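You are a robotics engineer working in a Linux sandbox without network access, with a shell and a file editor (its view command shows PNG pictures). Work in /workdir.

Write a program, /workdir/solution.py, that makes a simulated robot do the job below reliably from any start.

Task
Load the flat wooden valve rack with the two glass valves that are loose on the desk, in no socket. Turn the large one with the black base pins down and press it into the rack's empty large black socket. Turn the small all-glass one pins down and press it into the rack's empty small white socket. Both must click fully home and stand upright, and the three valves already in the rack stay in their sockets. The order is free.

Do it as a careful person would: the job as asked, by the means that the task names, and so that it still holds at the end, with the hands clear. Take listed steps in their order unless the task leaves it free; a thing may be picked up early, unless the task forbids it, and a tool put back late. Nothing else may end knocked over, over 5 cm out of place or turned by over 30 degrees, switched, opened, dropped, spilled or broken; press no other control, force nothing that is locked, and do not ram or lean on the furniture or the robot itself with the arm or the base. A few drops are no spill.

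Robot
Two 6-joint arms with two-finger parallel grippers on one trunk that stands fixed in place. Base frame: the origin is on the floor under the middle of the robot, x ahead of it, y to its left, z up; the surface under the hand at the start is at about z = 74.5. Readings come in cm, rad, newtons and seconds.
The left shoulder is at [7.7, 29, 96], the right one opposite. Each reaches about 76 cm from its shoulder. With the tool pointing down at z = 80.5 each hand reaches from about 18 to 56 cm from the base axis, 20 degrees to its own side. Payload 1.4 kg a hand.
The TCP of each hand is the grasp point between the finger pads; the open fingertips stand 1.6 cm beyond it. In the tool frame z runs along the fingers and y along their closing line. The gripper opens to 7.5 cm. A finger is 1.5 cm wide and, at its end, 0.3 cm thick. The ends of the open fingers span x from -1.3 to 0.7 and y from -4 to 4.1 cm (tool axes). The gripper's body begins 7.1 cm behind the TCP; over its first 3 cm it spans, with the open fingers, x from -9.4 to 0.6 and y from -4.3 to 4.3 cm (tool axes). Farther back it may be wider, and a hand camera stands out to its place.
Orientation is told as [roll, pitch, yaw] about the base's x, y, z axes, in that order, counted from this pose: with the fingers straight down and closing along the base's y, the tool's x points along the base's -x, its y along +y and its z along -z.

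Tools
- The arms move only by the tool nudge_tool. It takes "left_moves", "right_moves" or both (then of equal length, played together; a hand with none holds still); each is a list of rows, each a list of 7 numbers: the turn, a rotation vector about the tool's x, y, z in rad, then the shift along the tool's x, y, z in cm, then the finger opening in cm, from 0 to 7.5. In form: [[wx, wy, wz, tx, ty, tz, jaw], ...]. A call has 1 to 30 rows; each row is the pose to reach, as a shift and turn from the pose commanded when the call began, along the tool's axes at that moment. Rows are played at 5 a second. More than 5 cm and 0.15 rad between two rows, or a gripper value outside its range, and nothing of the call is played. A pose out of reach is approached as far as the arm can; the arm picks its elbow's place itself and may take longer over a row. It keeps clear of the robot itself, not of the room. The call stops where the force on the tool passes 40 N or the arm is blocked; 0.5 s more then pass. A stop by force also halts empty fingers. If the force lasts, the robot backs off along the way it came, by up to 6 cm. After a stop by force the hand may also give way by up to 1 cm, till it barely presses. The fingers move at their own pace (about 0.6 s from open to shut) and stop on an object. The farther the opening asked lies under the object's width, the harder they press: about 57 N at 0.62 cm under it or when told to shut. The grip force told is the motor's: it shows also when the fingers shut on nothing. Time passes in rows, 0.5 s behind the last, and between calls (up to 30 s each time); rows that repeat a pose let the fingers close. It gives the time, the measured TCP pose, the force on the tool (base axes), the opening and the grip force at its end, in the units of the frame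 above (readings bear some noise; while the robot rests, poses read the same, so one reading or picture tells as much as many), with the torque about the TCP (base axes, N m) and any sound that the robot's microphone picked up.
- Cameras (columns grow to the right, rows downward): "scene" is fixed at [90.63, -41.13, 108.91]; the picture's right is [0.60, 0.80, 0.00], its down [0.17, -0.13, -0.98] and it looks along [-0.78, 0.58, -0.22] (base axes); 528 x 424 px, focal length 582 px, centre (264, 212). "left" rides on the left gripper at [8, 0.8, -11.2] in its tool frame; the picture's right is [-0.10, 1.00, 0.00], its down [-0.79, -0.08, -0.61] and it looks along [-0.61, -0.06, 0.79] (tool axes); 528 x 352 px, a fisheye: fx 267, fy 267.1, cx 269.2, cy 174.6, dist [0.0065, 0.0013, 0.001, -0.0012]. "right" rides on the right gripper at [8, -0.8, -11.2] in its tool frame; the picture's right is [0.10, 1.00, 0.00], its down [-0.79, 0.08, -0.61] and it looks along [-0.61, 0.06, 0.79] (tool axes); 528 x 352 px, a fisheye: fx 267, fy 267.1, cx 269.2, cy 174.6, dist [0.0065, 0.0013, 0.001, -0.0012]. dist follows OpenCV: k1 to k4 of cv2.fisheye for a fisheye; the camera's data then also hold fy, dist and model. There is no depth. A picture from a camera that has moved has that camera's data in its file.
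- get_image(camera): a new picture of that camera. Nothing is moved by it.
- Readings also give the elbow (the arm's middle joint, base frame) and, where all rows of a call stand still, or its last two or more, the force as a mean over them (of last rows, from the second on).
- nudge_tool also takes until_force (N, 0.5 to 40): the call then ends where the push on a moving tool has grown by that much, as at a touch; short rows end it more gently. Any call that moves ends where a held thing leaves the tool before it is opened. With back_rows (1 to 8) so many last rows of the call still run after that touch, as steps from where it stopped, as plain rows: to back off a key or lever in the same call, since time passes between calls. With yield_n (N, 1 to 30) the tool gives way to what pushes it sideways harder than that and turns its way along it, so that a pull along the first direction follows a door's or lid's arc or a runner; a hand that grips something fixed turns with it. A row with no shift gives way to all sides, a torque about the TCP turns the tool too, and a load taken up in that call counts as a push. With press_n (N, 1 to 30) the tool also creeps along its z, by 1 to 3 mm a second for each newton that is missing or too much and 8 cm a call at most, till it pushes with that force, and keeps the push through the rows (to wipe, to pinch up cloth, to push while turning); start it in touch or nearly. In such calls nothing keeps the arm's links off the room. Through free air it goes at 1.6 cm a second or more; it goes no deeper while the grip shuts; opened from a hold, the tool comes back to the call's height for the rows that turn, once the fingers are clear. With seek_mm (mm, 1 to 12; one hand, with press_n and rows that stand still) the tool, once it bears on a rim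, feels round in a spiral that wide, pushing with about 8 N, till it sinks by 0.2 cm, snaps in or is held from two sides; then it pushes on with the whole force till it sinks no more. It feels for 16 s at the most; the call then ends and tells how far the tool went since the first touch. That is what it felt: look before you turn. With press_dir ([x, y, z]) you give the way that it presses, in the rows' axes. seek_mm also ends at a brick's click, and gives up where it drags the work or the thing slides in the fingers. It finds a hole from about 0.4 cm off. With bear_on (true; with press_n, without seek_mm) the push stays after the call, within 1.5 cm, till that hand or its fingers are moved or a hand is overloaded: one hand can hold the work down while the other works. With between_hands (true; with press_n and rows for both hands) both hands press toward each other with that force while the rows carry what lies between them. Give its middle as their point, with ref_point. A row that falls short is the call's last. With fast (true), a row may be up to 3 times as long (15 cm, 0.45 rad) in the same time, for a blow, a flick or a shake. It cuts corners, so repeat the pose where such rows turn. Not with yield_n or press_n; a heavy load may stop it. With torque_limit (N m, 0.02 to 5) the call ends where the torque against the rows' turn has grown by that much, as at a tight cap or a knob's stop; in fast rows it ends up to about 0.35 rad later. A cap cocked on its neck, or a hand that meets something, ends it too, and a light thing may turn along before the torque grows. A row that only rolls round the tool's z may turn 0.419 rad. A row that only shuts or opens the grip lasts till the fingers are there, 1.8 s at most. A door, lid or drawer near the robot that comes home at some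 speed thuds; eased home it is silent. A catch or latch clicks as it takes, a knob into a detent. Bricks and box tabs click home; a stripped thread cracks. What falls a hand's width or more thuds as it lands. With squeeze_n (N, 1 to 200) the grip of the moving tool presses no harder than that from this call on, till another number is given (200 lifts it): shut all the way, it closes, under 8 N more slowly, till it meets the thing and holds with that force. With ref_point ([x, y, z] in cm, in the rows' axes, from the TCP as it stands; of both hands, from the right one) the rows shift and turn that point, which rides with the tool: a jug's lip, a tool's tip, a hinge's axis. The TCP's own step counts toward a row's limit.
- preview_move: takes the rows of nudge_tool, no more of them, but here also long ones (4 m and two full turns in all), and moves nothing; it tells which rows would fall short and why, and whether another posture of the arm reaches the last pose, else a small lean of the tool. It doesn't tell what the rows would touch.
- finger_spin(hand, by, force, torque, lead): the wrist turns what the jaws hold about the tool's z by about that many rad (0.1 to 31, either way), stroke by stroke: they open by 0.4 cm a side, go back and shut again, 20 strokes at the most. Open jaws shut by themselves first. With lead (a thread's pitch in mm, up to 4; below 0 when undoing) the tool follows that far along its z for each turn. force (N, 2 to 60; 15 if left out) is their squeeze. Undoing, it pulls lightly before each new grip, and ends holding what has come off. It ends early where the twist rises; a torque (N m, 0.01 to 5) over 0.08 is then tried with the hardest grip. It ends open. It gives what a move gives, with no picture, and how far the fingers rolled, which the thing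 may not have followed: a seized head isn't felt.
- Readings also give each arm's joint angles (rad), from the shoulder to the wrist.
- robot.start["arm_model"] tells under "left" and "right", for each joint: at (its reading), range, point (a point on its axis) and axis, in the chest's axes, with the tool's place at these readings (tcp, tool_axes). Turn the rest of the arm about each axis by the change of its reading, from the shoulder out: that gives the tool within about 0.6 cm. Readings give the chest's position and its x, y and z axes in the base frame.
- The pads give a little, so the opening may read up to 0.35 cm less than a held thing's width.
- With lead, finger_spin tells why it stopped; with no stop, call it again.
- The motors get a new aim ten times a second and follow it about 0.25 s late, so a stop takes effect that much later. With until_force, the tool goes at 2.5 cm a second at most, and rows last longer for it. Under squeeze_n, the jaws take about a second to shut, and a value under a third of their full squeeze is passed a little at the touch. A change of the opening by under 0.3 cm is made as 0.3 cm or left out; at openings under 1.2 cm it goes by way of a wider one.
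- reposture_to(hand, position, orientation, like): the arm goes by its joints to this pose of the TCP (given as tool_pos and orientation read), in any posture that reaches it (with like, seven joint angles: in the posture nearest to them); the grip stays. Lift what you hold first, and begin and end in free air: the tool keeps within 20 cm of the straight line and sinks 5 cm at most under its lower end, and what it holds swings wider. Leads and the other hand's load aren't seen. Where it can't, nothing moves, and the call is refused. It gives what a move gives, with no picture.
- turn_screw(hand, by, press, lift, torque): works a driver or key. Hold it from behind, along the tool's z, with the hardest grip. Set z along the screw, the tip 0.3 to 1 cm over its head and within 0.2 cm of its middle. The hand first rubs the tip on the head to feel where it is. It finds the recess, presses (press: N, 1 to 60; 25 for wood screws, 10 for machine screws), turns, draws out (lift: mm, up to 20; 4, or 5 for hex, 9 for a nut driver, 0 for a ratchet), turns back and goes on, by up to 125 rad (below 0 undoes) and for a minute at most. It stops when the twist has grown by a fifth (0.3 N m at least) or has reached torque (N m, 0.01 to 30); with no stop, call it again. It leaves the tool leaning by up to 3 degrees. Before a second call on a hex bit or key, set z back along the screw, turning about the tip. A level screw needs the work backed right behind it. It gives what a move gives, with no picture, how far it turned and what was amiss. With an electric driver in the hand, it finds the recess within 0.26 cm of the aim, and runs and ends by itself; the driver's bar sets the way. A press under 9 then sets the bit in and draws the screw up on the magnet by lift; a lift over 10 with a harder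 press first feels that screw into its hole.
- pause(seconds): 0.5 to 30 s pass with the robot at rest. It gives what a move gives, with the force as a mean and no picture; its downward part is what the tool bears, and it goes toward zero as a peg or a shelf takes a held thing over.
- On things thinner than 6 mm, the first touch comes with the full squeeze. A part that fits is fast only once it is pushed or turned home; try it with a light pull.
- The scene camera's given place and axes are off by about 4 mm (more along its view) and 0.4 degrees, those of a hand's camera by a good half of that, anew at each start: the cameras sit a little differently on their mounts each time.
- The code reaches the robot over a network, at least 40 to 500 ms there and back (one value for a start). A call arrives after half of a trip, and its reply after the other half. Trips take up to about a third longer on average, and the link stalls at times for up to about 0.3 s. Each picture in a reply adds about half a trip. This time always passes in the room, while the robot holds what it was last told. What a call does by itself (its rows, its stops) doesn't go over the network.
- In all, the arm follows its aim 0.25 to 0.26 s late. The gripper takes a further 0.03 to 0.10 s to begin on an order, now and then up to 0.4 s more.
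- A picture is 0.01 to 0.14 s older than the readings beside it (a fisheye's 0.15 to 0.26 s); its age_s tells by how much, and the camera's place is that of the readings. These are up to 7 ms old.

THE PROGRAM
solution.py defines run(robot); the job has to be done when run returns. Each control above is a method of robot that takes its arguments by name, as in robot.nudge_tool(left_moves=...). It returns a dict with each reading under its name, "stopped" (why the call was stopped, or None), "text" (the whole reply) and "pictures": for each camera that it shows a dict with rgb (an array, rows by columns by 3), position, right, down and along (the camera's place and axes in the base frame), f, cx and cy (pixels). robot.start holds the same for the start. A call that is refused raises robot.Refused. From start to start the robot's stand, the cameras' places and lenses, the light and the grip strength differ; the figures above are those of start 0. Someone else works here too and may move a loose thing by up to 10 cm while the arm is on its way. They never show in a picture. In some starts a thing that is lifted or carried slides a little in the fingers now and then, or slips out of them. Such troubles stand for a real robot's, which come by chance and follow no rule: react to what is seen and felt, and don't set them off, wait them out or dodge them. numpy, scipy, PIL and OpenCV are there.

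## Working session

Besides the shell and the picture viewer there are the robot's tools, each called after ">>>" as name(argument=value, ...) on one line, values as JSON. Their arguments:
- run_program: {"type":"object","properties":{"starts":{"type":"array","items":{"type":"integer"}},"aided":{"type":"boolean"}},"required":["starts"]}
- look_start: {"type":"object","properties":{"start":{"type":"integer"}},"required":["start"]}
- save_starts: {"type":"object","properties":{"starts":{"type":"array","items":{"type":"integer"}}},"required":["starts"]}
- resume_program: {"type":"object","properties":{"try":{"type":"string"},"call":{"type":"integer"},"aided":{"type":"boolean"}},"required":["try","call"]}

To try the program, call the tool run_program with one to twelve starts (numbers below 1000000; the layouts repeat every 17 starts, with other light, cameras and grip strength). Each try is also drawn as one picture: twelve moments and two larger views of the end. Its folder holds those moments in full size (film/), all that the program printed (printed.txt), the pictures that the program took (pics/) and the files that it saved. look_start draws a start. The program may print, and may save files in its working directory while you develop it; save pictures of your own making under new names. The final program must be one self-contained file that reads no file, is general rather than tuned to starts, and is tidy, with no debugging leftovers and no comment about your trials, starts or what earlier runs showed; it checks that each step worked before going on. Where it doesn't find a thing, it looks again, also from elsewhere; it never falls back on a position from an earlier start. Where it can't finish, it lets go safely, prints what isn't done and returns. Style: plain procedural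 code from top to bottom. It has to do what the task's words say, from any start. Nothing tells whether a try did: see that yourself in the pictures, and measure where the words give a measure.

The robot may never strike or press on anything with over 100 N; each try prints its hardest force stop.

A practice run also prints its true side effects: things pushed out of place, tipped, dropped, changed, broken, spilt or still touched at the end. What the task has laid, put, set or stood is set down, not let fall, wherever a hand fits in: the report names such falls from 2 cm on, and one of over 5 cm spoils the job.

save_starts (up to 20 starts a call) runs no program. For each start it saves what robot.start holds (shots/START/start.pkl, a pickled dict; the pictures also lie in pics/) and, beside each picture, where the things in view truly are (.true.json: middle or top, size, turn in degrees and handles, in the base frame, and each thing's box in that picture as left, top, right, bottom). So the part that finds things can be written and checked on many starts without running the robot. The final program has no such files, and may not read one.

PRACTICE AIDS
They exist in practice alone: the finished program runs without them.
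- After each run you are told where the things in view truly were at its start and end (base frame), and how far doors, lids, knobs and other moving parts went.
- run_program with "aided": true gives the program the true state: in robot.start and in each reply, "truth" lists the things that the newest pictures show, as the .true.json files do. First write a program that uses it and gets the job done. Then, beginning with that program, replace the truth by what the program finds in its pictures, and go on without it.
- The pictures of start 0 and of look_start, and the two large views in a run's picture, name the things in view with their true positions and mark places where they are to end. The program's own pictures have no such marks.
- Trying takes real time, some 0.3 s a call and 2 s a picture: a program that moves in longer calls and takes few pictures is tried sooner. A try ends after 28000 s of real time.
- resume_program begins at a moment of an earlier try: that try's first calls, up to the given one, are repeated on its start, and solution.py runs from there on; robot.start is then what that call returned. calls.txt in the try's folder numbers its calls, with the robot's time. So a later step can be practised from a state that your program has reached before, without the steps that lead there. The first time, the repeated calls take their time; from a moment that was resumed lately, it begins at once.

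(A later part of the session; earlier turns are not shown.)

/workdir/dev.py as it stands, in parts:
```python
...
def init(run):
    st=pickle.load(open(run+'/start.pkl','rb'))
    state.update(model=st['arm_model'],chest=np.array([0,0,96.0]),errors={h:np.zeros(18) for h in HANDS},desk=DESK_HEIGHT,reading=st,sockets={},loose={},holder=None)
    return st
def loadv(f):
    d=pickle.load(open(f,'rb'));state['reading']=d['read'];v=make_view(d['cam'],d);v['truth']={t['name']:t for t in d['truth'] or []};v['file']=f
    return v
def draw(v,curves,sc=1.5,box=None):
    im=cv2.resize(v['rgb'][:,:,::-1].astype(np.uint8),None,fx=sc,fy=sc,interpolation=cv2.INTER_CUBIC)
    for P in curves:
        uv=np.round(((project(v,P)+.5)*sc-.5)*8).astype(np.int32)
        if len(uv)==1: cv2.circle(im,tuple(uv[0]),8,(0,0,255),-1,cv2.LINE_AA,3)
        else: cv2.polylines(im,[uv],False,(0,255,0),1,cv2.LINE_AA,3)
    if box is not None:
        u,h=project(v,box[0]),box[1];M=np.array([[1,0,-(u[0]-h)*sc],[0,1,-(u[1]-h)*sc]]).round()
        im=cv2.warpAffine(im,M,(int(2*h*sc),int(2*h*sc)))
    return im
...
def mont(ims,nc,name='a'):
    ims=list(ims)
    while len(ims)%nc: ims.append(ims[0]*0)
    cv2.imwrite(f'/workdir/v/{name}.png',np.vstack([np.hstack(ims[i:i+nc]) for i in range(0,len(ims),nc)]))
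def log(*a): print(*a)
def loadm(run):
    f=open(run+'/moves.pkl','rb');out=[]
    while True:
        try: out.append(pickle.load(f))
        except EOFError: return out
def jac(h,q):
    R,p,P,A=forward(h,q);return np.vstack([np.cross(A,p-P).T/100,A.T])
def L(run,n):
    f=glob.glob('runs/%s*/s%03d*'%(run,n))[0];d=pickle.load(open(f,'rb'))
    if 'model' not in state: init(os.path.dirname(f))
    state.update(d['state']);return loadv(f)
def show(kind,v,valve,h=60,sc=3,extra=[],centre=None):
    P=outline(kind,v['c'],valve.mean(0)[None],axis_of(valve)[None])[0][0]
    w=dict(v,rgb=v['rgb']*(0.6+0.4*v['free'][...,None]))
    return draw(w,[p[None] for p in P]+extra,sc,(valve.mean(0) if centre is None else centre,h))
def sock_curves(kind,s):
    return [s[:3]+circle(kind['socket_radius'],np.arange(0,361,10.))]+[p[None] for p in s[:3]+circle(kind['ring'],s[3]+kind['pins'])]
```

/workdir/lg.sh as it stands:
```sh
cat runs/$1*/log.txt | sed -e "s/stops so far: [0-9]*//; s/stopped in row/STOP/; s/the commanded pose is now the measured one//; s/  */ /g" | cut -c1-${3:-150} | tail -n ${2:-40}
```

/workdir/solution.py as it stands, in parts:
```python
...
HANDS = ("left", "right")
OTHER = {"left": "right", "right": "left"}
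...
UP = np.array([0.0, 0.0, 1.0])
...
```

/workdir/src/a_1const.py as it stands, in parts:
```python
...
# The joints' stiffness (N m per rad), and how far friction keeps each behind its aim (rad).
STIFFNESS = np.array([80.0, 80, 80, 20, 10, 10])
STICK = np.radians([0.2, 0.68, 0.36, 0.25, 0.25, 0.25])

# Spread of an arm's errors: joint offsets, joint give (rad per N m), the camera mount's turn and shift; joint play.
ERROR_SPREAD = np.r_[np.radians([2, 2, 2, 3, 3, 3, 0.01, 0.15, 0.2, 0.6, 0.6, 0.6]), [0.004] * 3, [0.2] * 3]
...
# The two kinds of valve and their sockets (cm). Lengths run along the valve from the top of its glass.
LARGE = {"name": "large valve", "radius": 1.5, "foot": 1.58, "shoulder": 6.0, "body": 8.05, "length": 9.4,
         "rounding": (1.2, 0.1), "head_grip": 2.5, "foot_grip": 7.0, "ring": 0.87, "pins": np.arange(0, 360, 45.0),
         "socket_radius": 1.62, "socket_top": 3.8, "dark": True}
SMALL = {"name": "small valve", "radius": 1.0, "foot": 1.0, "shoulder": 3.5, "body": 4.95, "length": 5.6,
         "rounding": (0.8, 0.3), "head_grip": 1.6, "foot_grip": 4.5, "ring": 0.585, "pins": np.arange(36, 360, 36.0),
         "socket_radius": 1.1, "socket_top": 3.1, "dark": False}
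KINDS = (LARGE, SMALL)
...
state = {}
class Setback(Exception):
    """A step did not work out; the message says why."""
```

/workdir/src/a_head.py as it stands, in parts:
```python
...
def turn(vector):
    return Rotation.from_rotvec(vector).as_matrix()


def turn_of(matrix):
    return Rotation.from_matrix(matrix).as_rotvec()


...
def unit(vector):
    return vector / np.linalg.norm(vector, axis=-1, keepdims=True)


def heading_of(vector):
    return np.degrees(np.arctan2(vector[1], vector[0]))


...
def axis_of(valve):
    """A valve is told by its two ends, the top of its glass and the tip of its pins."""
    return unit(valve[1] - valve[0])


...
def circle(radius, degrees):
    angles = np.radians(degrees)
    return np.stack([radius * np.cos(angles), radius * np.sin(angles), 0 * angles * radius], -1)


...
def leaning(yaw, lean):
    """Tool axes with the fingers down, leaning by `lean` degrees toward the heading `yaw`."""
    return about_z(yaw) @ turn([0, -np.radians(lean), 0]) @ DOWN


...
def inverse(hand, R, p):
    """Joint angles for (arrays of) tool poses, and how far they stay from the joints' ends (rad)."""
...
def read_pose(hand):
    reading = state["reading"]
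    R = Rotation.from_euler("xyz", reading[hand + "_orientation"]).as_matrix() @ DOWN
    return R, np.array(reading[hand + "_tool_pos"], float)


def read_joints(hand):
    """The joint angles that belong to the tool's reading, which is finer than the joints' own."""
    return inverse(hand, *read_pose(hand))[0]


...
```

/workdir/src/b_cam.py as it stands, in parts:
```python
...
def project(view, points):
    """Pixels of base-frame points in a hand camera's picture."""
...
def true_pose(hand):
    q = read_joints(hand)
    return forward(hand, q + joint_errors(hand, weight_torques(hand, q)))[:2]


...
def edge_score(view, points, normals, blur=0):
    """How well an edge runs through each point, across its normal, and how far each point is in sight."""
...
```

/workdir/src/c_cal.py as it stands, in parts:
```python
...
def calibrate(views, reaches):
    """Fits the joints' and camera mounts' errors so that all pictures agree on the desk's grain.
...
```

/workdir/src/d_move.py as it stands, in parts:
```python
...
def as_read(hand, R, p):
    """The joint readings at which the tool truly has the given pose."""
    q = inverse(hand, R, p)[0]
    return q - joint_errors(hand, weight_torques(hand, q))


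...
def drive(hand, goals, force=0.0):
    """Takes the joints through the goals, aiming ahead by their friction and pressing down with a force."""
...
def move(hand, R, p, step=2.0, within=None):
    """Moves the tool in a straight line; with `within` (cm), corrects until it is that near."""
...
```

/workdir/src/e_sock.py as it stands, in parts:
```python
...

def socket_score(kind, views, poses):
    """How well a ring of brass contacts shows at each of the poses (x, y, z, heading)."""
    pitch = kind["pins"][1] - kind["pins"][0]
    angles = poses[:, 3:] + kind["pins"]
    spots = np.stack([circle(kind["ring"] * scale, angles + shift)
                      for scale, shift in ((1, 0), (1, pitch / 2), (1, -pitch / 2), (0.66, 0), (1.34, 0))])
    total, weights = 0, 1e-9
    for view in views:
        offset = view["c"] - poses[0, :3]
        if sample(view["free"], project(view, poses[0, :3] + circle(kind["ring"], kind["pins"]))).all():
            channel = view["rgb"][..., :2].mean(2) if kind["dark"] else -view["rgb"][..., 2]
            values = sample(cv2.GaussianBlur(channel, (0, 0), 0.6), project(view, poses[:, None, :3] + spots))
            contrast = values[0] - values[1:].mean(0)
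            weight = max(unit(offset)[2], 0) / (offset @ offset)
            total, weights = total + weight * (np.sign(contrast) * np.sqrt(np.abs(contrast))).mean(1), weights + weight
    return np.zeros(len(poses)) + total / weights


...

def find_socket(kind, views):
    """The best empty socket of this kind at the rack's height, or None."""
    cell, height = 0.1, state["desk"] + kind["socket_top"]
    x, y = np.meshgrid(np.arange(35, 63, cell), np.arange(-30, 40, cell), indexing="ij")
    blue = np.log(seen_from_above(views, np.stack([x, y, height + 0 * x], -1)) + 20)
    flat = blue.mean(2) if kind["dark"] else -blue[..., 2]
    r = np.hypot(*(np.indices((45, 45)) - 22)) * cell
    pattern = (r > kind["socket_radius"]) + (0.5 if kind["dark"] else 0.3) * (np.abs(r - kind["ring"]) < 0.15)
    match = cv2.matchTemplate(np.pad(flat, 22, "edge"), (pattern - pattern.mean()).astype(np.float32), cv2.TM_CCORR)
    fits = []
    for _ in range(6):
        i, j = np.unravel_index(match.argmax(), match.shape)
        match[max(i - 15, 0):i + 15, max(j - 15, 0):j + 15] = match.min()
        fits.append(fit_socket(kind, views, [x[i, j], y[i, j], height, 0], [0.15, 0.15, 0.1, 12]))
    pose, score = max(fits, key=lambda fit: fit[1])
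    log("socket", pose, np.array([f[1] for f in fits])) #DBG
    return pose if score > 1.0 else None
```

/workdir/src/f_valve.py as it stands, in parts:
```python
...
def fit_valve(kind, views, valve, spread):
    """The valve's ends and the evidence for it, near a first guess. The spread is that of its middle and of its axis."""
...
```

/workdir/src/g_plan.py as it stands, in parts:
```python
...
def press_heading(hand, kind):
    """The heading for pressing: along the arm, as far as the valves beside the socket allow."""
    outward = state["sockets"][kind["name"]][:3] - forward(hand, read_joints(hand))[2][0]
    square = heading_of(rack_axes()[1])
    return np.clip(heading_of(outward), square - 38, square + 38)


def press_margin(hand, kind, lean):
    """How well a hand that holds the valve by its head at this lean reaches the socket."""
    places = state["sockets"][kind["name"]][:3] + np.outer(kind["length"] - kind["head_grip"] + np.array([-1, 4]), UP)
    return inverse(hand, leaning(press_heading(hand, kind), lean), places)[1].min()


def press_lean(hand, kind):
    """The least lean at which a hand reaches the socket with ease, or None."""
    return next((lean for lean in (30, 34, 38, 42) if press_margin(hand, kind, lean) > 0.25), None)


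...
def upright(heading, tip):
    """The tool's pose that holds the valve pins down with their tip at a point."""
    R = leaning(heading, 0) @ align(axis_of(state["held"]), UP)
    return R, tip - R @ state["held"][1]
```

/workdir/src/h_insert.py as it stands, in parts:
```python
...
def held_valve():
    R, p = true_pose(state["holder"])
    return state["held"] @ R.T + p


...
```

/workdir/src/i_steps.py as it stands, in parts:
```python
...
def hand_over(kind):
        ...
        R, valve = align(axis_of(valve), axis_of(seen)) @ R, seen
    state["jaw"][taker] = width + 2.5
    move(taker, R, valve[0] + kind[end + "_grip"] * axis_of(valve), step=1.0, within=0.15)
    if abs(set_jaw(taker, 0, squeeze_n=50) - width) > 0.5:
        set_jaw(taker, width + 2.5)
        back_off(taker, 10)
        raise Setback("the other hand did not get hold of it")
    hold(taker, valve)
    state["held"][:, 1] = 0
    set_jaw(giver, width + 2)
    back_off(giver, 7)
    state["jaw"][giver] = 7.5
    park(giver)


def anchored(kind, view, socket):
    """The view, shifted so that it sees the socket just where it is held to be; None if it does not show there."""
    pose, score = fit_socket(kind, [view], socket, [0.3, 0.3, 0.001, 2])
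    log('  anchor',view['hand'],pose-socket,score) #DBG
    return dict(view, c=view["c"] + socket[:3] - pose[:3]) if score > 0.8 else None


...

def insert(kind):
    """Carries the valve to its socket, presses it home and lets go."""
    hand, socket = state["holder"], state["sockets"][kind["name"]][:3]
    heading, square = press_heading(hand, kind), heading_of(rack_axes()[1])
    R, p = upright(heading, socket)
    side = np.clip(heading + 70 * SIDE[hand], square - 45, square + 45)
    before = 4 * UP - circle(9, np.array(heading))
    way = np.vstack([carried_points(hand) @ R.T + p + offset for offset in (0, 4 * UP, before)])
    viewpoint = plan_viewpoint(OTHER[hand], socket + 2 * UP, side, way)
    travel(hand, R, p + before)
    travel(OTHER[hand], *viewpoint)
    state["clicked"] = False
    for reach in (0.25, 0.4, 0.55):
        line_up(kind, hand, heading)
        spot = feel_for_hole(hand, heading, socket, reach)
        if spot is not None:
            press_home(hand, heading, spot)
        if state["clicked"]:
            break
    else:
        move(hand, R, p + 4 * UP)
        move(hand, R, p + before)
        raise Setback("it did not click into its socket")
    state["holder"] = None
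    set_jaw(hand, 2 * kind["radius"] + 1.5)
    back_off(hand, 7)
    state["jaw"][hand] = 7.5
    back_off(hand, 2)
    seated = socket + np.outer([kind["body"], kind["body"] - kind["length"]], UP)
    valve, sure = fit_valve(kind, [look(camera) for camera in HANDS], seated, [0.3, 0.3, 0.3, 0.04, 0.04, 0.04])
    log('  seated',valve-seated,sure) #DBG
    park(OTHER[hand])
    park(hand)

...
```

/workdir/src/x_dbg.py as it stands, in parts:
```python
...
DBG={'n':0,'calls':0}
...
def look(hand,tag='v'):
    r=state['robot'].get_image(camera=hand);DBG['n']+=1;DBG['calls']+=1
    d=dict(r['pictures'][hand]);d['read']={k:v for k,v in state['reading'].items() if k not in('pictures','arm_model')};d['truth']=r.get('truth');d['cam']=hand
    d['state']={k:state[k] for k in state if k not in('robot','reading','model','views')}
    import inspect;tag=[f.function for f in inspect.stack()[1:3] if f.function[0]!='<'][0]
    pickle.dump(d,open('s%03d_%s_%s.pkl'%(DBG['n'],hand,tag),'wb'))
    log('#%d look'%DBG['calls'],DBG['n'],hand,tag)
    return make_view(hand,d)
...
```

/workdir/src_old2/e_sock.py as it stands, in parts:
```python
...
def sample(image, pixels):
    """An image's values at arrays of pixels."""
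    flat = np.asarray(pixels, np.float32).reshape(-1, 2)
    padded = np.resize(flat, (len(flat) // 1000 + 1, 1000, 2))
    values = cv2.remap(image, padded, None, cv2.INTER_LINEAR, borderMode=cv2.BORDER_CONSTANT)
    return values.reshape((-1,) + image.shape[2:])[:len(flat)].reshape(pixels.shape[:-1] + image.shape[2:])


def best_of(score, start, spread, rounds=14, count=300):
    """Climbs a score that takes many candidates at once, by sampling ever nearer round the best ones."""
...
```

View /workdir/v/a.png

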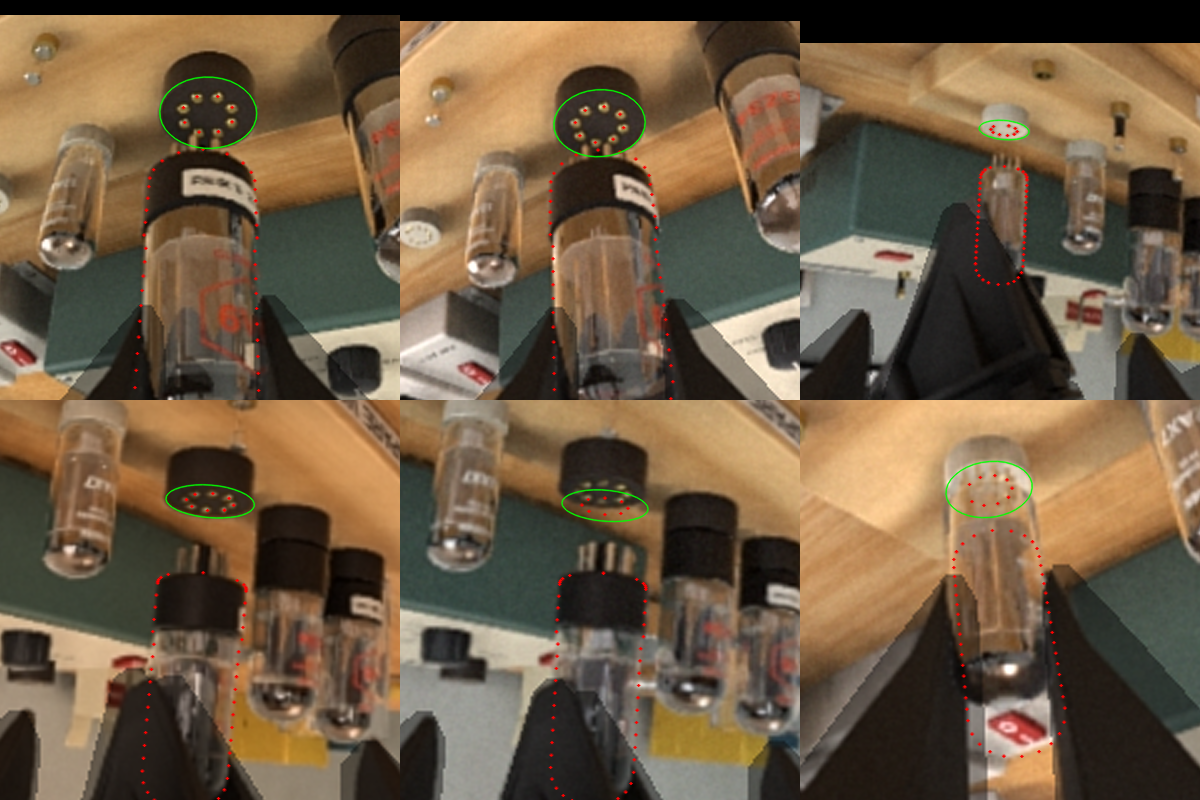

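```bash
cd /workdir; sh lg.sh 026_start0 1000 125| awk '/look 39 /{f=1} f' | head -42; sh lg.sh 026_start0 1000 125| awk '/look 24 /{f=1} f' | head -16
```

```text
#188 look 39 left line_up
 anchor left [ 0.56 -0.25 -0. -0.13] 7.17
#189 look 40 right line_up
 anchor right [-1.2 -0.71 -0.01 -0.67] 3.33
 lined [[-0.56 -0.13 0.09] [-0.64 -0.52 0.11]] [-4.75 -1.87] 0.49
#190 l t=404 [52.97 -5.79 83.7 ] F [-3.5, 3.9, 0.1] j 1.92 ([53.2, -6.0, 82.6], 2) 
#191 l t=405 [52.92 -5.81 83.45] F [-1.3, 1.6, 0.1] j 1.92 ([53.2, -6.0, 82.3], 2) 
#192 l t=407 [52.81 -5.75 83.17] F [-4.8, 4.3, 0.5] j 1.92 ([53.1, -6.0, 82.0], 1) 
#193 l t=408 [52.83 -5.76 83.31] F [-4.1, 4.2, -0.2] j 1.92 ([53.1, -6.0, 82.1], 1) 
#194 l t=410 [53.07 -5.69 83.09] F [-1.8, 2.0, 0.0] j 1.92 ([53.2, -6.0, 81.9], 2) 
#195 look 41 left line_up
 anchor left [ 0.52 -0.09 0. -2.02] 7.16
#196 look 42 right line_up
 anchor right [-1.21 -0.74 -0. -2.39] 3.31
 lined [[-0.13 -0.09 0.1 ] [ 0.12 -0.12 0.1 ]] [ 0.58 -1.58] 0.56
#197 l t=413 [52.81 -5.62 82.35] F [-10.2, 8.6, 0.2] j 1.92 ([52.7, -5.6, 81.1], 4) 
#198 l t=415 [53.12 -5.56 82.73] F [1.6, -2.3, 0.3] j 1.92 ([52.9, -5.8, 81.5], 3) 
#199 l t=416 [52.9 -5.56 82.39] F [-2.4, 1.5, -0.8] j 1.92 ([52.8, -5.6, 81.2], 3) 
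#200 l t=418 [53.06 -5.8 83.05] F [-5.7, 4.4, 1.2] j 1.92 ([53.0, -5.8, 81.9], 3) 
#201 l t=420 [52.99 -5.41 82.17] F [6.0, -4.9, -1.2] j 1.92 ([52.8, -5.6, 80.9], 4) 
#202 look 43 left line_up
 anchor left [ 0.95 -0.29 0. 71.79] 3.62
#203 look 44 right line_up
 anchor right [-0.29 -0.9 -0.01 -3.47] 1.71
 lined [[-0.95 -0.11 -0.05] [-0.99 0.01 -0.05]] [-1.87 2.08] 0.50
#204 l t=423 [53.56 -5.96 81.59] F [-6.4, 4.0, 1.4] j 1.92 ([53.2, -6.1, 80.4], 2) 
#205 l t=424 [53.85 -6.01 82.28] F [-8.0, 5.5, -0.3] j 1.92 ([53.4, -6.1, 81.1], 2) 
#206 l t=426 [53.64 -6.06 81.69] F [8.8, -7.3, 0.8] j 1.93 ([53.5, -6.1, 80.4], 2) 
#207 l t=428 [53.87 -6.02 81.69] F [7.4, -5.1, 1.2] j 1.93 ([53.5, -6.1, 80.4], 3) 
#208 l t=429 [53.75 -6.17 82.36] F [-5.7, 4.9, -1.0] j 1.93 ([53.5, -6.1, 81.2], 2) 
#209 l t=430 [53.87 -6.22 82.02] F [-3.0, 1.7, 0.5] j 1.93 ([53.5, -6.1, 80.8], 2) 
#210 l t=432 [53.85 -6.23 81.62] F [7.7, -5.5, 2.4] j 1.93 ([53.6, -6.1, 80.4], 3) 
#211 l t=433 [53.74 -6.16 81.58] F [-7.7, 7.6, 1.7] j 1.93 ([53.6, -6.1, 80.4], 3) 
#212 l t=435 [53.62 -6.11 81.36] F [7.5, -7.5, 2.3] j 1.93 ([53.6, -6.1, 80.4], 3) 
#213 l t=436 [53.69 -6.13 81.47] F [-9.1, 8.4, 2.0] j 1.93 ([53.6, -6.1, 80.4], 3) 
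 touch [-0.2 0.15 -0.2 ]
#214 l t=438 [53.61 -6.45 81.41] F [-0.9, 1.0, 4.1] j 1.93 ([53.5, -6.2, 80.3], 3) 
 sweep [-0.46 -0.54 -0.27 0.29] 0
#215 l t=440 [53.96 -5.91 81.39] F [-7.4, 2.3, 4.0] j 1.92 ([53.6, -6.1, 80.3], 3) 
 sweep [-0.5 0.02 -0.29 0.56] 1
#216 l t=443 [53.66 -6.46 81.4 ] F [-0.6, 2.1, 4.5] j 1.93 ([53.5, -6.2, 80.3], 3) 
 sweep [-0.41 -0.51 -0.28 0.54] 2
#74 look 24 left line_up
 anchor left [0.13 0.28 0. 0.68] 9.95
#75 look 25 right line_up
 anchor right [ 0.13 0.36 -0. 4.57] 2.97
 lined [[-0.28 0.06 -0.01] [ 0.01 -0.02 -0.01]] [ 1.32 -1.24] 0.53
#76 l t=186 [51.95 5.89 85.87] F [-5.0, 3.2, 0.4] j 2.95 ([52.6, 5.5, 83.7], 3)
#77 l t=187 [52.03 5.95 85.85] F [-2.9, 0.8, -0.3] j 2.95 ([52.6, 5.4, 83.7], 3)
#78 l t=189 [52.04 5.81 85.85] F [1.3, -0.5, -0.7] j 2.95 ([52.7, 5.4, 83.6], 3)
#79 l t=190 [52.09 5.94 85.87] F [3.6, -2.2, -0.5] j 2.95 ([52.7, 5.4, 83.6], 3)
#80 l t=192 [52.14 5.75 85.91] F [1.8, 0.0, -0.9] j 2.95 ([52.8, 5.3, 83.7], 3)
#81 l t=193 [52.11 5.67 85.68] F [2.1, -0.6, 0.4] j 2.95 ([52.8, 5.3, 83.5], 3)
#82 l t=194 [51.98 5.78 85.43] F [0.5, -0.8, 1.7] j 2.95 ([52.6, 5.3, 83.3], 3)
#83 l t=196 [51.95 5.78 85.15] F [0.8, -0.4, 1.8] j 2.95 ([52.6, 5.3, 83.0], 3)
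#84 l t=197 [52.01 5.76 85.12] F [-0.8, 0.9, 2.0] j 2.95 ([52.7, 5.3, 83.0], 3)
#85 l t=198 [52.09 5.74 85.12] F [3.4, -1.6, 4.3] j 2.95 ([52.8, 5.3, 83.0], 3)
#86 l t=200 [52.11 5.74 85.1 ] F [2.7, -0.7, 4.8] j 2.95 ([52.8, 5.3, 83.0], 3)
```

```bash
cd /workdir; head -70 runs/026_start1/calls.txt | tail -14 | cut -c1-90; cat > p9.py <<'E'
from dev import *
import dev;dev.log=lambda *a:0
for run,ns in(('026_start1',(20,22,24)),('026_start0',(20,22,24))):
  for n in ns:
    vs=[L(run,n),L(run,n+1)];s=state['sockets'][LARGE['name']];T=vs[0]['truth'];T.update(vs[1]['truth'])
    sh=s[:3]-T['right octal rack socket']['centre']-[0,0,.8];out=[]
    for v in vs:
        a=anchored(LARGE,v,s) or v
        for k,name in((SMALL,'spare preamp valve'),(LARGE,'spare rectifier valve'),(LARGE,'power valve')):
            c=T[name]['centre']+sh;valve,sure=fit_valve(k,[a],c+np.outer([.5,-.5],UP)*k['length'],[.2,.2,.2,.04,.04,.04])
            side=unit(np.cross(UP,c-v['c']));out.append(np.degrees(axis_of(valve)@side))
    print(run,n,np.array(out),'truth',T['power valve']['tilt'],T['power valve']['centre'],np.degrees(axis_of(held_valve())[:2]),np.degrees(true_pose('left')[0][2,1]).round(1))
E
python p9.py
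```

```text
57 154.8 s nudge_tool
58 155.1 s get_image
59 155.5 s get_image
60 157.5 s nudge_tool
61 159.0 s nudge_tool
62 160.4 s nudge_tool
63 160.7 s get_image
64 161.1 s get_image
65 162.9 s nudge_tool
66 164.3 s nudge_tool
67 165.7 s nudge_tool
68 167.1 s nudge_tool
69 167.4 s get_image
70 167.8 s get_image
026_start1 20 [ 1.13 -0.05  1.79 -0.96 -0.43  0.24] truth 2 [52.4, 15.4, 86.7] [-0.13  0.15] 0.1
026_start1 22 [ 1.29  0.36  0.26 -0.92  0.43  0.88] truth 3 [52.9, 14.9, 84.8] [-0.25  0.23] -2.6
026_start1 24 [ 1.02 -0.3  -0.52 -0.76  0.38 -0.42] truth 3 [53.0, 15.0, 84.9] [0.01 0.22] -3.7
026_start0 20 [-1.13 -0.55  0.47 -1.68  0.04 -0.57] truth 2 [52.6, 5.0, 86.2] [-0.14  0.34] 0.2
026_start0 22 [ 2.15 -0.41  0.03 -2.38 -0.06  0.61] truth 1 [52.7, 5.0, 85.1] [-0.21  0.29] 0.3
026_start0 24 [-0.99  0.17  0.58 -2.39  0.24 -1.38] truth 2 [52.7, 5.2, 85.1] [ 0.07 -0.02] 0.3
```

```bash
cd /workdir; cat > p8.py <<'E'
from dev import *
import dev;dev.log=lambda *a:0
ims=[]
for run,n,k,name in(('026_start1',20,LARGE,'power valve'),('026_start0',39,SMALL,'driver valve')):
    vs=[L(run,n),L(run,n+1)];s=state['sockets'][k['name']];t=vs[0]['truth'][name];print(t['size'],[(x,t['size']) for x,t in vs[0]['truth'].items() if 'rack socket' in x])
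    c=held_valve().mean(0)-(2.5 if k is LARGE else 1.5)*UP
    ims+=[draw(v,[],480/2/h,(c,h)) for v,h in zip(vs,(100,70 if k is LARGE else 55))]
mont(ims,2)
E
python p8.py
```

```text
[3.2, 3.2, 9.4] [('right octal rack socket', [3.3, 3.3, 1.6]), ('right noval rack socket', [2.2, 2.2, 0.9])]
[2.1, 2.1, 5.6] [('right octal rack socket', [3.3, 3.3, 1.6]), ('right noval rack socket', [2.2, 2.2, 0.9])]Traceback (most recent call last):
  File "/workdir/p8.py", line 8, in <module>
    mont(ims,2)
    ~~~~^^^^^^^
  File "/workdir/dev.py", line 33, in mont
    cv2.imwrite(f'/workdir/v/{name}.png',np.vstack([np.hstack(ims[i:i+nc]) for i in range(0,len(ims),nc)]))
                                                    ~~~~~~~~~^^^^^^^^^^^^^
    return _nx.concatenate(arrs, 1, dtype=dtype, casting=casting)
           ~~~~~~~~~~~~~~~^^^^^^^^^^^^^^^^^^^^^^^^^^^^^^^^^^^^^^^
ValueError: all the input array dimensions except for the concatenation axis must match exactly, but along dimension 0, the array at index 0 has size 480 and the array at index 1 has size 479
```

```bash
cd /workdir; sed -i 's/im=cv2.warpAffine(im,M,(int(2\*h\*sc),int(2\*h\*sc)))/im=cv2.warpAffine(im,M,(round(2*h*sc),round(2*h*sc)))/' dev.py; python p8.py >/dev/null
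```

```text
(no output)
```

View /workdir/v/a.png

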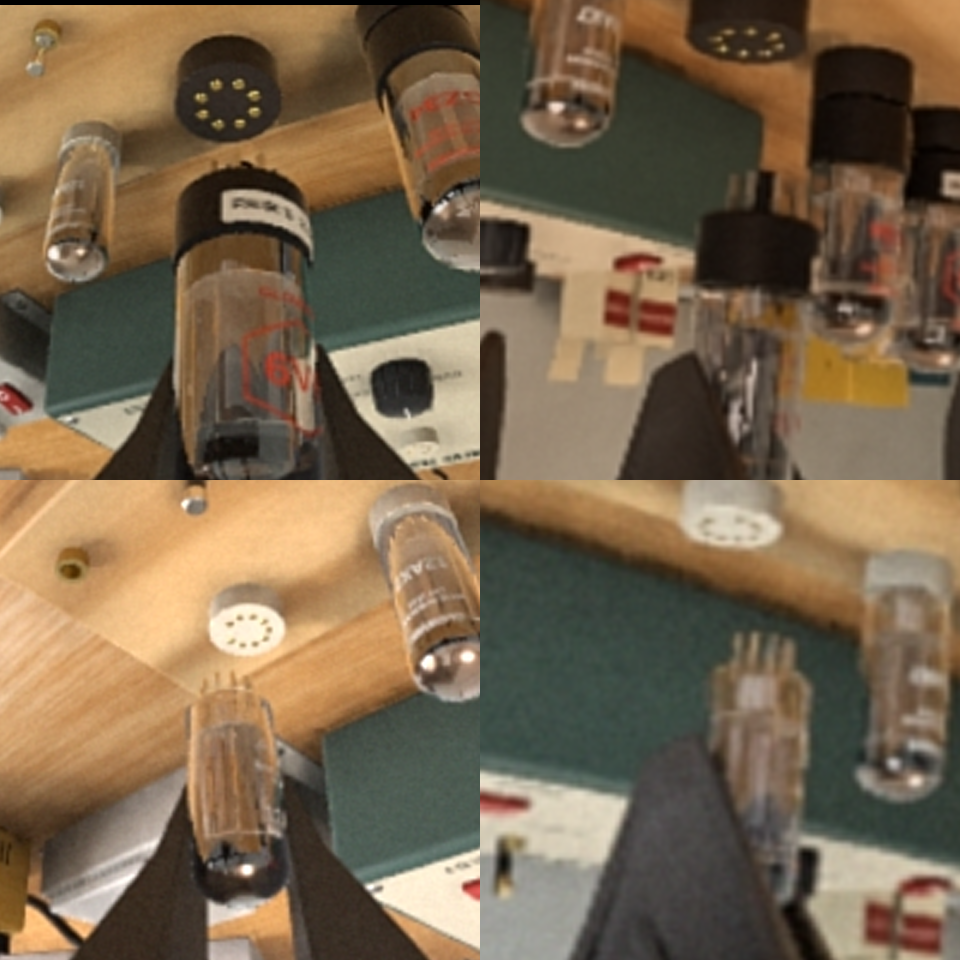

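```bash
cd /workdir; cat > p10.py <<'E'
from dev import *
st=init('runs/016_start0')
for dy in(0,5,10):
  state['sockets']={LARGE['name']:np.array([53,5+dy,78.3,0]),SMALL['name']:np.array([53.5,-6+dy,77.6,0])}
  for k in KINDS:
    for h in HANDS: print(dy,k['name'][0],h[0],round(press_heading(h,k)),np.array([press_margin(h,k,l) for l in(10,15,20,25,30,35,40,45)]))
h='left';s=np.array([53,10,85.])
for l in(10,20,30,40):
    R=leaning(-23,l);q=inverse(h,R,s)[0];J=jac(h,q);K=np.array([80,80,80,10,10,10.]);C=J@np.diag(1/K)@J.T
    r=circle(1,np.array(-23.));print(l,'dq/dz',np.degrees(inverse(h,R,s-UP)[0]-q),'dq/dr',np.degrees(inverse(h,R,s+r)[0]-q),'def20N',np.degrees(J[2]*-20/K).round(0))
E
python p10.py
```

```text
0 l l -28 [-1.21 -1.05  0.27  0.54  0.74  0.91  1.06  1.19]
0 l r 37 [-1.65 -1.47 -1.29 -1.12  0.1   0.45  0.67  0.85]
0 s l -35 [-1.65 -1.47 -1.29 -1.12  0.12  0.46  0.67  0.84]
0 s r 27 [-1.13  0.06  0.43  0.66  0.84  0.99  1.13  1.25]
5 l l -23 [-1.05  0.26  0.53  0.74  0.9   1.05  1.19  1.22]
5 l r 40 [-1.92 -1.73 -1.55 -1.36 -1.19 -1.02  0.34  0.58]
5 s l -33 [-1.41 -1.23 -1.06  0.25  0.53  0.74  0.9   1.04]
5 s r 31 [-1.32 -1.15 -0.02  0.4   0.64  0.82  0.98  1.11]
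10 l l -18 [0.19 0.45 0.63 0.8  0.96 1.12 1.24 1.13]
10 l r 41 [-2.23 -2.03 -1.84 -1.64 -1.46 -1.28 -1.11  0.12]
10 s l -29 [-1.2  -1.03  0.31  0.57  0.77  0.93  1.07  1.2 ]
10 s r 36 [-1.55 -1.37 -1.2  -1.03  0.33  0.58  0.77  0.93]
10 dq/dz [ 0.   -0.57  3.39 -2.82  0.    0.  ] dq/dr [ -0.     8.82 -17.46   8.64  -0.    -0.  ] def20N [ 0.  7.  4. -0. -0.  0.]
20 dq/dz [ 0.    0.5   1.41 -1.9   0.    0.  ] dq/dr [-0.    2.94 -5.35  2.41 -0.   -0.  ] def20N [ 0.  7.  4.  5. -0. -0.]
30 dq/dz [ 0.    0.79  1.06 -1.85  0.    0.  ] dq/dr [-0.    2.24 -3.87  1.63 -0.   -0.  ] def20N [ 0.  7.  5.  9. -0. -0.]
40 dq/dz [ 0.    1.05  0.84 -1.89  0.    0.  ] dq/dr [-0.    1.95 -3.26  1.31 -0.   -0.  ] def20N [ 0.  7.  5. 14. -0. -0.]
```

```bash
cd /workdir; cat > p11.py <<'E'
from dev import *
import re
for run in('runs/026_start0','runs/026_start1'):
    st=init(run);P={h:read_pose(h) for h in HANDS}
    for i,(h,o,m,r) in enumerate(loadm(run)):
        R,p=P[h];state['reading']=r;Rm,pm=read_pose(h)
        k=int(re.search(r'stopped in row (\d+)',r['text']).group(1))-1 if r['stopped'] else len(m)-1
        Ra,pa=R@turn(m[k][:3]),p+R@m[k][3:6];lag=np.linalg.norm(pa-pm)
        if lag>7 or r['stopped']: print(i,k+1,len(m),'lag %.1f cm %.1f deg'%(lag,np.degrees(np.linalg.norm(turn_of(Rm.T@Ra)))),r[h+'_wrist_force'],'STOP' if r['stopped'] else '',r.get('heard',''),np.degrees(inverse(h,Ra,pa)[0]-read_joints(h))[1:4].round(1),[l[:60] for l in r['text'].split('\n') if 'short' in l])
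        P[h]=(Rm,pm) if r['stopped'] else (Ra,pa)
        if not r['stopped'] and lag>5 and abs(r[h+'_wrist_force'][2])<4: P[h]=(Rm,pm)
E
python p11.py | cut -c1-150
```

```text
67 8 8 lag 7.4 cm 11.3 deg [-5.1, 1.2, 13.4]   [5.7 1.7 3.9] []
68 8 8 lag 9.1 cm 13.4 deg [-3.6, 2.6, 16.6]   [6.3 3.2 3.8] []
69 8 8 lag 11.1 cm 18.0 deg [-0.3, 1.1, 15.3]   [6.7 3.7 7.6] []
70 8 8 lag 12.2 cm 20.1 deg [-4.2, 1.9, 18.3]   [7.2 4.1 8.9] []
71 8 8 lag 14.2 cm 22.4 deg [-2.9, 1.2, 23.8]   [9.1 4.9 8.4] []
101 8 8 lag 7.3 cm 12.1 deg [-4.2, 2.2, 11.0]   [4.1 1.4 6.6] []
102 8 8 lag 9.4 cm 15.9 deg [-3.4, 1.2, 11.8]   [4.7 2.  9.2] []
103 8 8 lag 11.5 cm 19.5 deg [-3.1, 0.9, 14.4]   [ 5.4  2.8 11.4] []
104 8 8 lag 13.6 cm 23.2 deg [-4.8, 2.1, 18.2]   [ 6.6  3.2 13.4] []
105 8 8 lag 16.5 cm 28.9 deg [-2.6, 2.6, 1.7] STOP snap [ 8.4  2.9 17.6] []
174 8 8 lag 7.3 cm 8.9 deg [7.2, -5.7, 10.7]   [5.7 1.1 2. ] ['left hand out of reach, approached as far as the arm can: ro']
175 8 8 lag 9.0 cm 11.5 deg [6.7, -5.4, 10.6]   [6.9 1.3 3.3] ['left hand out of reach, approached as far as the arm can: ro']
176 8 8 lag 10.9 cm 14.1 deg [6.4, -4.0, 9.6]   [8.1 2.1 3.9] ['left hand out of reach, approached as far as the arm can: ro']
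177 8 8 lag 12.8 cm 16.7 deg [6.9, -5.6, 10.1]   [9.3 2.7 4.6] ['left hand out of reach, approached as far as the arm can: ro']
178 8 8 lag 14.7 cm 19.4 deg [6.5, -5.6, 10.7]   [10.6  3.4  5.3] ['left hand out of reach, approached as far as the arm can: ro']
179 8 8 lag 16.6 cm 22.0 deg [5.3, -5.4, 10.2]   [11.8  4.1  6. ] ['left hand out of reach, approached as far as the arm can: ro']
203 8 8 lag 7.7 cm 10.5 deg [-3.7, 3.0, 10.4]   [5.  2.1 3.2] []
204 8 8 lag 9.6 cm 13.1 deg [-4.4, 3.7, 13.5]   [6.1 2.9 4. ] []
205 8 8 lag 11.6 cm 15.9 deg [-5.7, 3.5, 16.9]   [7.4 3.6 4.8] []
206 8 8 lag 13.5 cm 18.9 deg [-5.0, 2.7, 18.8]  snap [8.1 4.5 6.1] []
207 3 3 lag 7.3 cm 9.4 deg [-5.2, 4.1, 10.3]   [4.3 3.  1.9] []
56 8 8 lag 7.4 cm 12.5 deg [-2.7, 0.3, 11.4]   [4.4 2.7 5.4] []
57 8 8 lag 8.3 cm 14.9 deg [-3.8, 0.5, 11.6]   [4.7 2.4 7.9] []
58 8 8 lag 10.6 cm 17.4 deg [-4.3, 1.7, 18.0]   [6.7 3.6 7.1] []
59 8 8 lag 12.1 cm 19.6 deg [-5.8, 0.9, 22.0]   [7.7 4.5 7.5] []
60 8 8 lag 13.1 cm 21.3 deg [-4.4, 1.0, 25.0]   [8.4 4.9 8. ] []
86 8 8 lag 7.9 cm 13.1 deg [-5.2, 1.9, 14.6]   [5.1 2.1 5.8] []
87 8 8 lag 10.0 cm 17.0 deg [-2.5, 0.6, 15.6]   [5.3 3.4 8.3] []
88 8 8 lag 12.0 cm 21.2 deg [-0.9, 1.7, 16.3]   [ 6.1  3.4 11.7] []
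89 8 8 lag 13.9 cm 25.3 deg [0.1, 0.0, 2.3] STOP  [ 6.1  4.1 15. ] []
90 11 11 lag 16.0 cm 28.6 deg [-1.0, -0.4, 3.1] STOP  [ 7.9  4.4 16.2] []
124 8 8 lag 8.1 cm 14.7 deg [-0.9, 0.2, 8.9]   [3.2 1.9 9.6] []
125 8 8 lag 11.6 cm 21.4 deg [0.6, 0.7, 0.8] STOP  [ 4.3  2.7 14.3] []
126 11 11 lag 13.2 cm 24.7 deg [-0.4, 0.7, 1.9] STOP  [ 4.1  3.3 17.3] []
127 11 11 lag 14.3 cm 26.9 deg [-0.3, 0.0, 1.1] STOP  [ 5.2  3.1 18.6] []
128 12 12 lag 16.3 cm 30.8 deg [-4.1, 1.7, 1.8] STOP  [ 6.4  3.3 21.1] []
```

```bash
cd /workdir; cat > src/h_insert.py <<'E'
# ---------------------------------------------------------------- pressing a valve in

def held_valve():
    R, p = true_pose(state["holder"])
    return state["held"] @ R.T + p


def hold(hand, valve):
    """Notes where a valve is in a hand; the pads keep it midway between them."""
    R, p = true_pose(hand)
    state["holder"], state["held"] = hand, (valve - p) @ R * [1, 0, 1]


def descend(hand, heading, tip):
    """Brings the pins down to a point. Each joint makes its last turn the same way every time, so that friction
    and play repeat, and what is left of them is trimmed out of the next try."""
    steps = [(0.8, 0), (1.4, 0.5), (1.4, 1), (1.4, 1), (1.3, 0.5), (1.0, 0.2), (0.7, 0), (0.45, 0), (0.25, 0), (0.1, 0), (0, 0)]
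    goals = [as_read(hand, *upright(heading, tip + height * UP)) + share * WIND_UP for height, share in steps]
    drive(hand, [goal + state["trim"] for goal in goals])
    state["trim"] = np.clip(state["trim"] + goals[-1] - read_joints(hand), -0.015, 0.015)
    log('    descend',held_valve()[1]-tip,'trim',np.degrees(state['trim'])) #DBG
    return held_valve()[1]


def line_up(kind, hand, heading):
    """Holds the valve over its socket and measures both, with its own hand's camera and the other's from the side."""
    for attempt in range(4):
        socket = state["sockets"][kind["name"]]
        descend(hand, heading, socket[:3] + 3 * UP)
        own, side = look(hand), look(OTHER[hand])
        socket, score = fit_socket(kind, [own], socket, [0.4, 0.4, 0.15, 3])
        seen, side_score = fit_socket(kind, [side], socket, [0.6, 0.6, 0.001, 3])
        log('  anchors',socket-state["sockets"][kind["name"]],score,seen-socket,side_score) #DBG
        if min(score, side_score) < 1.5:
            raise Setback("its socket is no longer where it was seen")
        side["c"] = side["c"] + socket[:3] - seen[:3]
        R, p = true_pose(hand)
        views = [dict(view, R=R.T @ view["R"], c=(view["c"] - p) @ R) for view in (own, side)]
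        before = state["held"] - np.outer([0.5, -0.5], [0, 1, 0]) * (state["held"][0, 1] - state["held"][1, 1])
        held, sure = fit_valve(kind, views, before, [0.35, 0.12, 0.35, 0.05, 0.004, 0.05])
        log('  lined',held-before,np.degrees(R@axis_of(held))[:2],sure,'mid',held.mean(0)@R.T+p-socket[:3],'ROLL',np.degrees(R[2,1])) #DBG
        state["held"], state["sockets"][kind["name"]] = held, socket
        if attempt and np.abs(held - before).max() < 0.2:
            break


def press(hand, heading, spot):
    """Sets the pins down on a spot and, as long as they sink, presses ever harder and rocks the valve a little
    until it clicks. False if the pins only stand on the socket's top."""
    def goal(height, rock=np.eye(3)):
        tip = np.r_[spot[:2], height]
        R, p = upright(heading, tip)
        return as_read(hand, rock @ R, tip + rock @ (p - tip)) + state["trim"]

    drive(hand, [goal(spot[2] + height) for height in (0.25, 0.1, -0.05, -0.2, -0.35, -0.6, -0.9)])
    first = max(held_valve()[1, 2], spot[2] - 0.35)
    log('    touch',held_valve()[1]-spot) #DBG
    rocks = [turn(vector) for vector in circle(np.radians(1.0), np.arange(0, 360, 60))] + [np.eye(3)]
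    for force in (5, 9, 12, 15, 18, 21, 24, 26):
        drive(hand, [goal(held_valve()[1, 2], rock) for rock in rocks], force)
        sunk = first - held_valve()[1, 2]
        log('    press',force,held_valve()[1]-spot,sunk) #DBG
        if state["clicked"] or (force > 5 and sunk < 0.045 * (force - 2)):
            break
    for share in (0.5, 0.2, 0):
        drive(hand, [goal(held_valve()[1, 2] + 0.1)], share * force)
    return sunk > 0.045 * (force - 2)


def press_in(kind, hand, heading):
    """Tries spot after spot, each time where the hole is likeliest to be after the misses so far."""
    x, y = np.meshgrid(*[np.arange(-0.6, 0.61, 0.02)] * 2)
    spots = state["sockets"][kind["name"]][:3] + np.stack([x, y, 0 * x], -1).reshape(-1, 3)
    chance = (1 + (x * x + y * y) / 0.2 ** 2) ** -2
    for _ in range(10):
        spot = spots[cv2.GaussianBlur(chance, (0, 0), 3).argmax()]
        for _ in range(3):
            landed = descend(hand, heading, spot + 0.4 * UP)
            if np.linalg.norm((landed - spot)[:2]) < 0.07:
                break
        log('   spot',spot-state["sockets"][kind["name"]][:3]) #DBG
        if press(hand, heading, spot) or state["clicked"]:
            return
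        misses = np.linalg.norm((spots - landed)[:, :2], axis=1).reshape(x.shape)
        chance *= 1 - 0.9 * np.exp(-(misses / 0.11) ** 4)


E
python - <<'E'
s=open('src/i_steps.py').read()
a=s.index('def anchored');b=s.index('def insert')
s=s[:a]+s[b:]
s=s.replace('''    state["held"][:, 1] = 0\n''','')
a=s.index('    state["clicked"] = False');b=s.index('        if state["clicked"]:')
s=s[:a]+'''    move(hand, R, p + 4 * UP)
    state["clicked"], state["trim"] = False, np.zeros(6)
    for _ in range(3):
        line_up(kind, hand, heading)
        press_in(kind, hand, heading)
'''+s[b:]
open('src/i_steps.py','w').write(s)
s=open('src/a_1const.py').read()
s=s.replace('[80.0, 80, 80, 20, 10, 10]','[80.0, 80, 80, 10, 10, 10]').replace('''0.25, 0.25, 0.25])
''','''0.25, 0.25, 0.25])
WIND_UP = np.radians([0.7, 0, 0, 0, 1.2, 1.2])
''').replace('"socket_radius": 1.62, "socket_top": 3.8,','"socket_radius": 1.64, "socket_top": 3.8, "socket_height": 1.6,').replace('"socket_top": 3.1,','"socket_top": 3.1, "socket_height": 0.9,').replace('"foot": 1.58','"foot": 1.6')
open('src/a_1const.py','w').write(s)
s=open('src/g_plan.py').read()
s=s.replace('(30, 34, 38, 42) if press_margin(hand, kind, lean) > 0.25','range(22, 44, 3) if press_margin(hand, kind, lean) > 0.6')
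open('src/g_plan.py','w').write(s)
s=open('src/e_sock.py').read()
a=s.index('def socket_score');b=s.index('def find_socket')
s=s[:a]+'''def socket_outline(kind, camera, tops):
    """Points on the rim and round the near side of the foot of sockets, with their normals as a camera sees them."""
    outward = circle(1, heading_of(camera - tops[0]) + np.r_[np.arange(0, 360, 20), np.arange(-80, 81, 20)])
    points = tops[:, None] + kind["socket_radius"] * outward - kind["socket_height"] * np.outer(np.arange(27) >= 18, UP)
    return points, unit(np.cross(np.cross(UP, outward), camera - points))


def socket_score(kind, views, poses, blur):
    """How well a socket's outline and its ring of brass contacts show at each of the poses (x, y, z, heading)."""
    pitch = kind["pins"][1] - kind["pins"][0]
    angles = poses[:, 3:] + kind["pins"]
    spots = np.stack([circle(kind["ring"] * scale, angles + shift)
                      for scale, shift in ((1, 0), (1, pitch / 2), (1, -pitch / 2), (0.66, 0), (1.34, 0))])
    total, weights = np.zeros(len(poses)), 1e-9
    for view in views:
        offset = view["c"] - poses[0, :3]
        if sample(view["free"], project(view, poses[0, :3] + circle(kind["ring"], kind["pins"]))).all():
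            channel = view["rgb"][..., :2].mean(2) if kind["dark"] else -view["rgb"][..., 2]
            values = sample(cv2.GaussianBlur(channel, (0, 0), 0.6 + blur / 2), project(view, poses[:, None, :3] + spots))
            contrast = values[0] - values[1:].mean(0)
            edges = edge_score(view, *socket_outline(kind, view["c"], poses[:, :3]), blur)[0].mean(1)
            weight = max(unit(offset)[2], 0) / (offset @ offset)
            total += weight * ((np.sign(contrast) * np.sqrt(np.abs(contrast))).mean(1) + 4 * edges)
            weights += weight
    return total / weights


def fit_socket(kind, views, start, spread):
    """The socket's top (x, y, z), its heading and its score, near a first guess."""
    def score(poses, blur):
        return socket_score(kind, views, poses, blur) - 0.05 * (((poses - start) / spread) ** 2).sum(1)

    pose = best_of(lambda poses: score(poses, 1.5), start, spread, rounds=5, count=600)[0]
    pose, best = best_of(lambda poses: score(poses, 0), pose, np.minimum(spread, [0.1, 0.1, 0.1, 12]), rounds=10)
    headings = pose + np.outer(np.r_[0, kind["pins"]], [0, 0, 0, 1])
    return headings[socket_score(kind, views, headings, 0).argmax()], best


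'''+s[b:]
open('src/e_sock.py','w').write(s)
E
cat > p12.py <<'E'
from dev import *
ims=[]
for run,ns,k in(('026_start1',(20,22,24),LARGE),('026_start0',(20,22,24),LARGE),('026_start0',(39,41,47),SMALL)):
  for n in ns:
    own,side=L(run,n),L(run,n+1);socket=state['sockets'][k['name']];t=own['truth'].get('power valve' if k is LARGE else 'driver valve');T=own['truth']['right octal rack socket' if k is LARGE else 'right noval rack socket']
    s,sc=fit_socket(k,[own],socket,[.4,.4,.15,3]);s2,sc2=fit_socket(k,[side],s,[.6,.6,.001,3]);side['c']=side['c']+s[:3]-s2[:3]
    R,p=true_pose('left');views=[dict(v,R=R.T@v['R'],c=(v['c']-p)@R) for v in(own,side)]
    held,sure=fit_valve(k,views,state['held']*[1,0,1],[0.35, 0.12, 0.35, 0.05, 0.004, 0.05]);V=held@R.T+p
    log(n,s-socket,'%.1f'%sc,s2-s,'%.1f'%sc2,'err',V.mean(0)-s[:3]-(np.array(t['centre'])-T['centre']-[0,0,k['socket_height']/2]),'tilt %.1f'%np.degrees(np.arccos(-axis_of(V)[2])),t['tilt'],'%.2f'%sure)
    if n==ns[0]: ims+=[show(k,v,V,h,200/h,sock_curves(k,s),V[1]+.5*UP) for v,h in zip((own,side),(100,70))]
mont([ims[i] for i in(0,2,4,1,3,5)],3)
for run in('runs/026_start0','runs/026_start1'):
    init(run);vs=[loadv(f) for f in sorted(glob.glob(run+'/s0*.pkl'))[:14]];calibrate(vs,(40,10,6));t=time.time();[find_socket(k,vs) for k in KINDS];print(time.time()-t)
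E
python p12.py
```

```text
20 [ 0.01 -0.09 -0.09 90.41] 17.0 [-0.32  0.2   0.   -0.09] 12.6 err [0.02 0.03 0.03] tilt 0.4 2 0.53
22 [-0.01 -0.07 -0.05 -0.48] 16.1 [-0.36  0.12  0.   -1.12] 11.8 err [0.   0.01 0.09] tilt 2.5 3 0.55
24 [ 0.04  0.12 -0.05 -0.23] 15.9 [-0.41 -0.04  0.    0.01] 12.7 err [-0.   -0.07  0.  ] tilt 3.4 3 0.58
20 [ 0.33 -0.13 -0.19 -0.63] 17.6 [-0.83 -0.1  -0.    0.19] 11.9 err [-0.01 -0.12  0.11] tilt 2.8 2 0.53
22 [ 0.37 -0.02 -0.19  0.86] 16.8 [-0.83 -0.22  0.   -1.6 ] 11.8 err [-0.03 -0.06  0.06] tilt 2.1 1 0.56
24 [ 0.35  0.14 -0.25  0.06] 16.1 [-0.7  -0.4  -0.   -1.25] 11.9 err [-0.05 -0.08  0.13] tilt 0.7 2 0.51
39 [ 0.55 -0.27  0.02 -0.59] 13.1 [ -0.25   0.74  -0.   105.97] 3.8 err [-0.14  0.   -0.71] tilt 1.4 2 0.44
41 [ 0.55 -0.12 -0.02  0.65] 12.8 [ -0.16   0.54  -0.   109.1 ] 2.9 err [-0.09  0.1  -0.69] tilt 4.3 2 0.43
47 [ 0.67 -0.32  0.1  -0.45] 14.4 [ -0.33   0.62   0.   213.09] 4.3 err [-1.68  1.43 -0.98] tilt 3.8 4 0.24
socket [ 51.78   5.44  78.35 135.31] [ 1.21  0.86 14.02  0.5   0.61 -0.44]
socket [ 52.39  -5.44  77.68 235.58] [7.58 1.43 0.07 0.01 0.51 0.46]
8.646454811096191
socket [52.09 14.24 78.28 -0.48] [ 1.23  0.47 13.47  0.69  1.33 -0.17]
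socket [ 52.41   3.26  77.62 232.28] [8.99 0.65 0.64 0.42 0.26 0.78]
8.938594102859497
```

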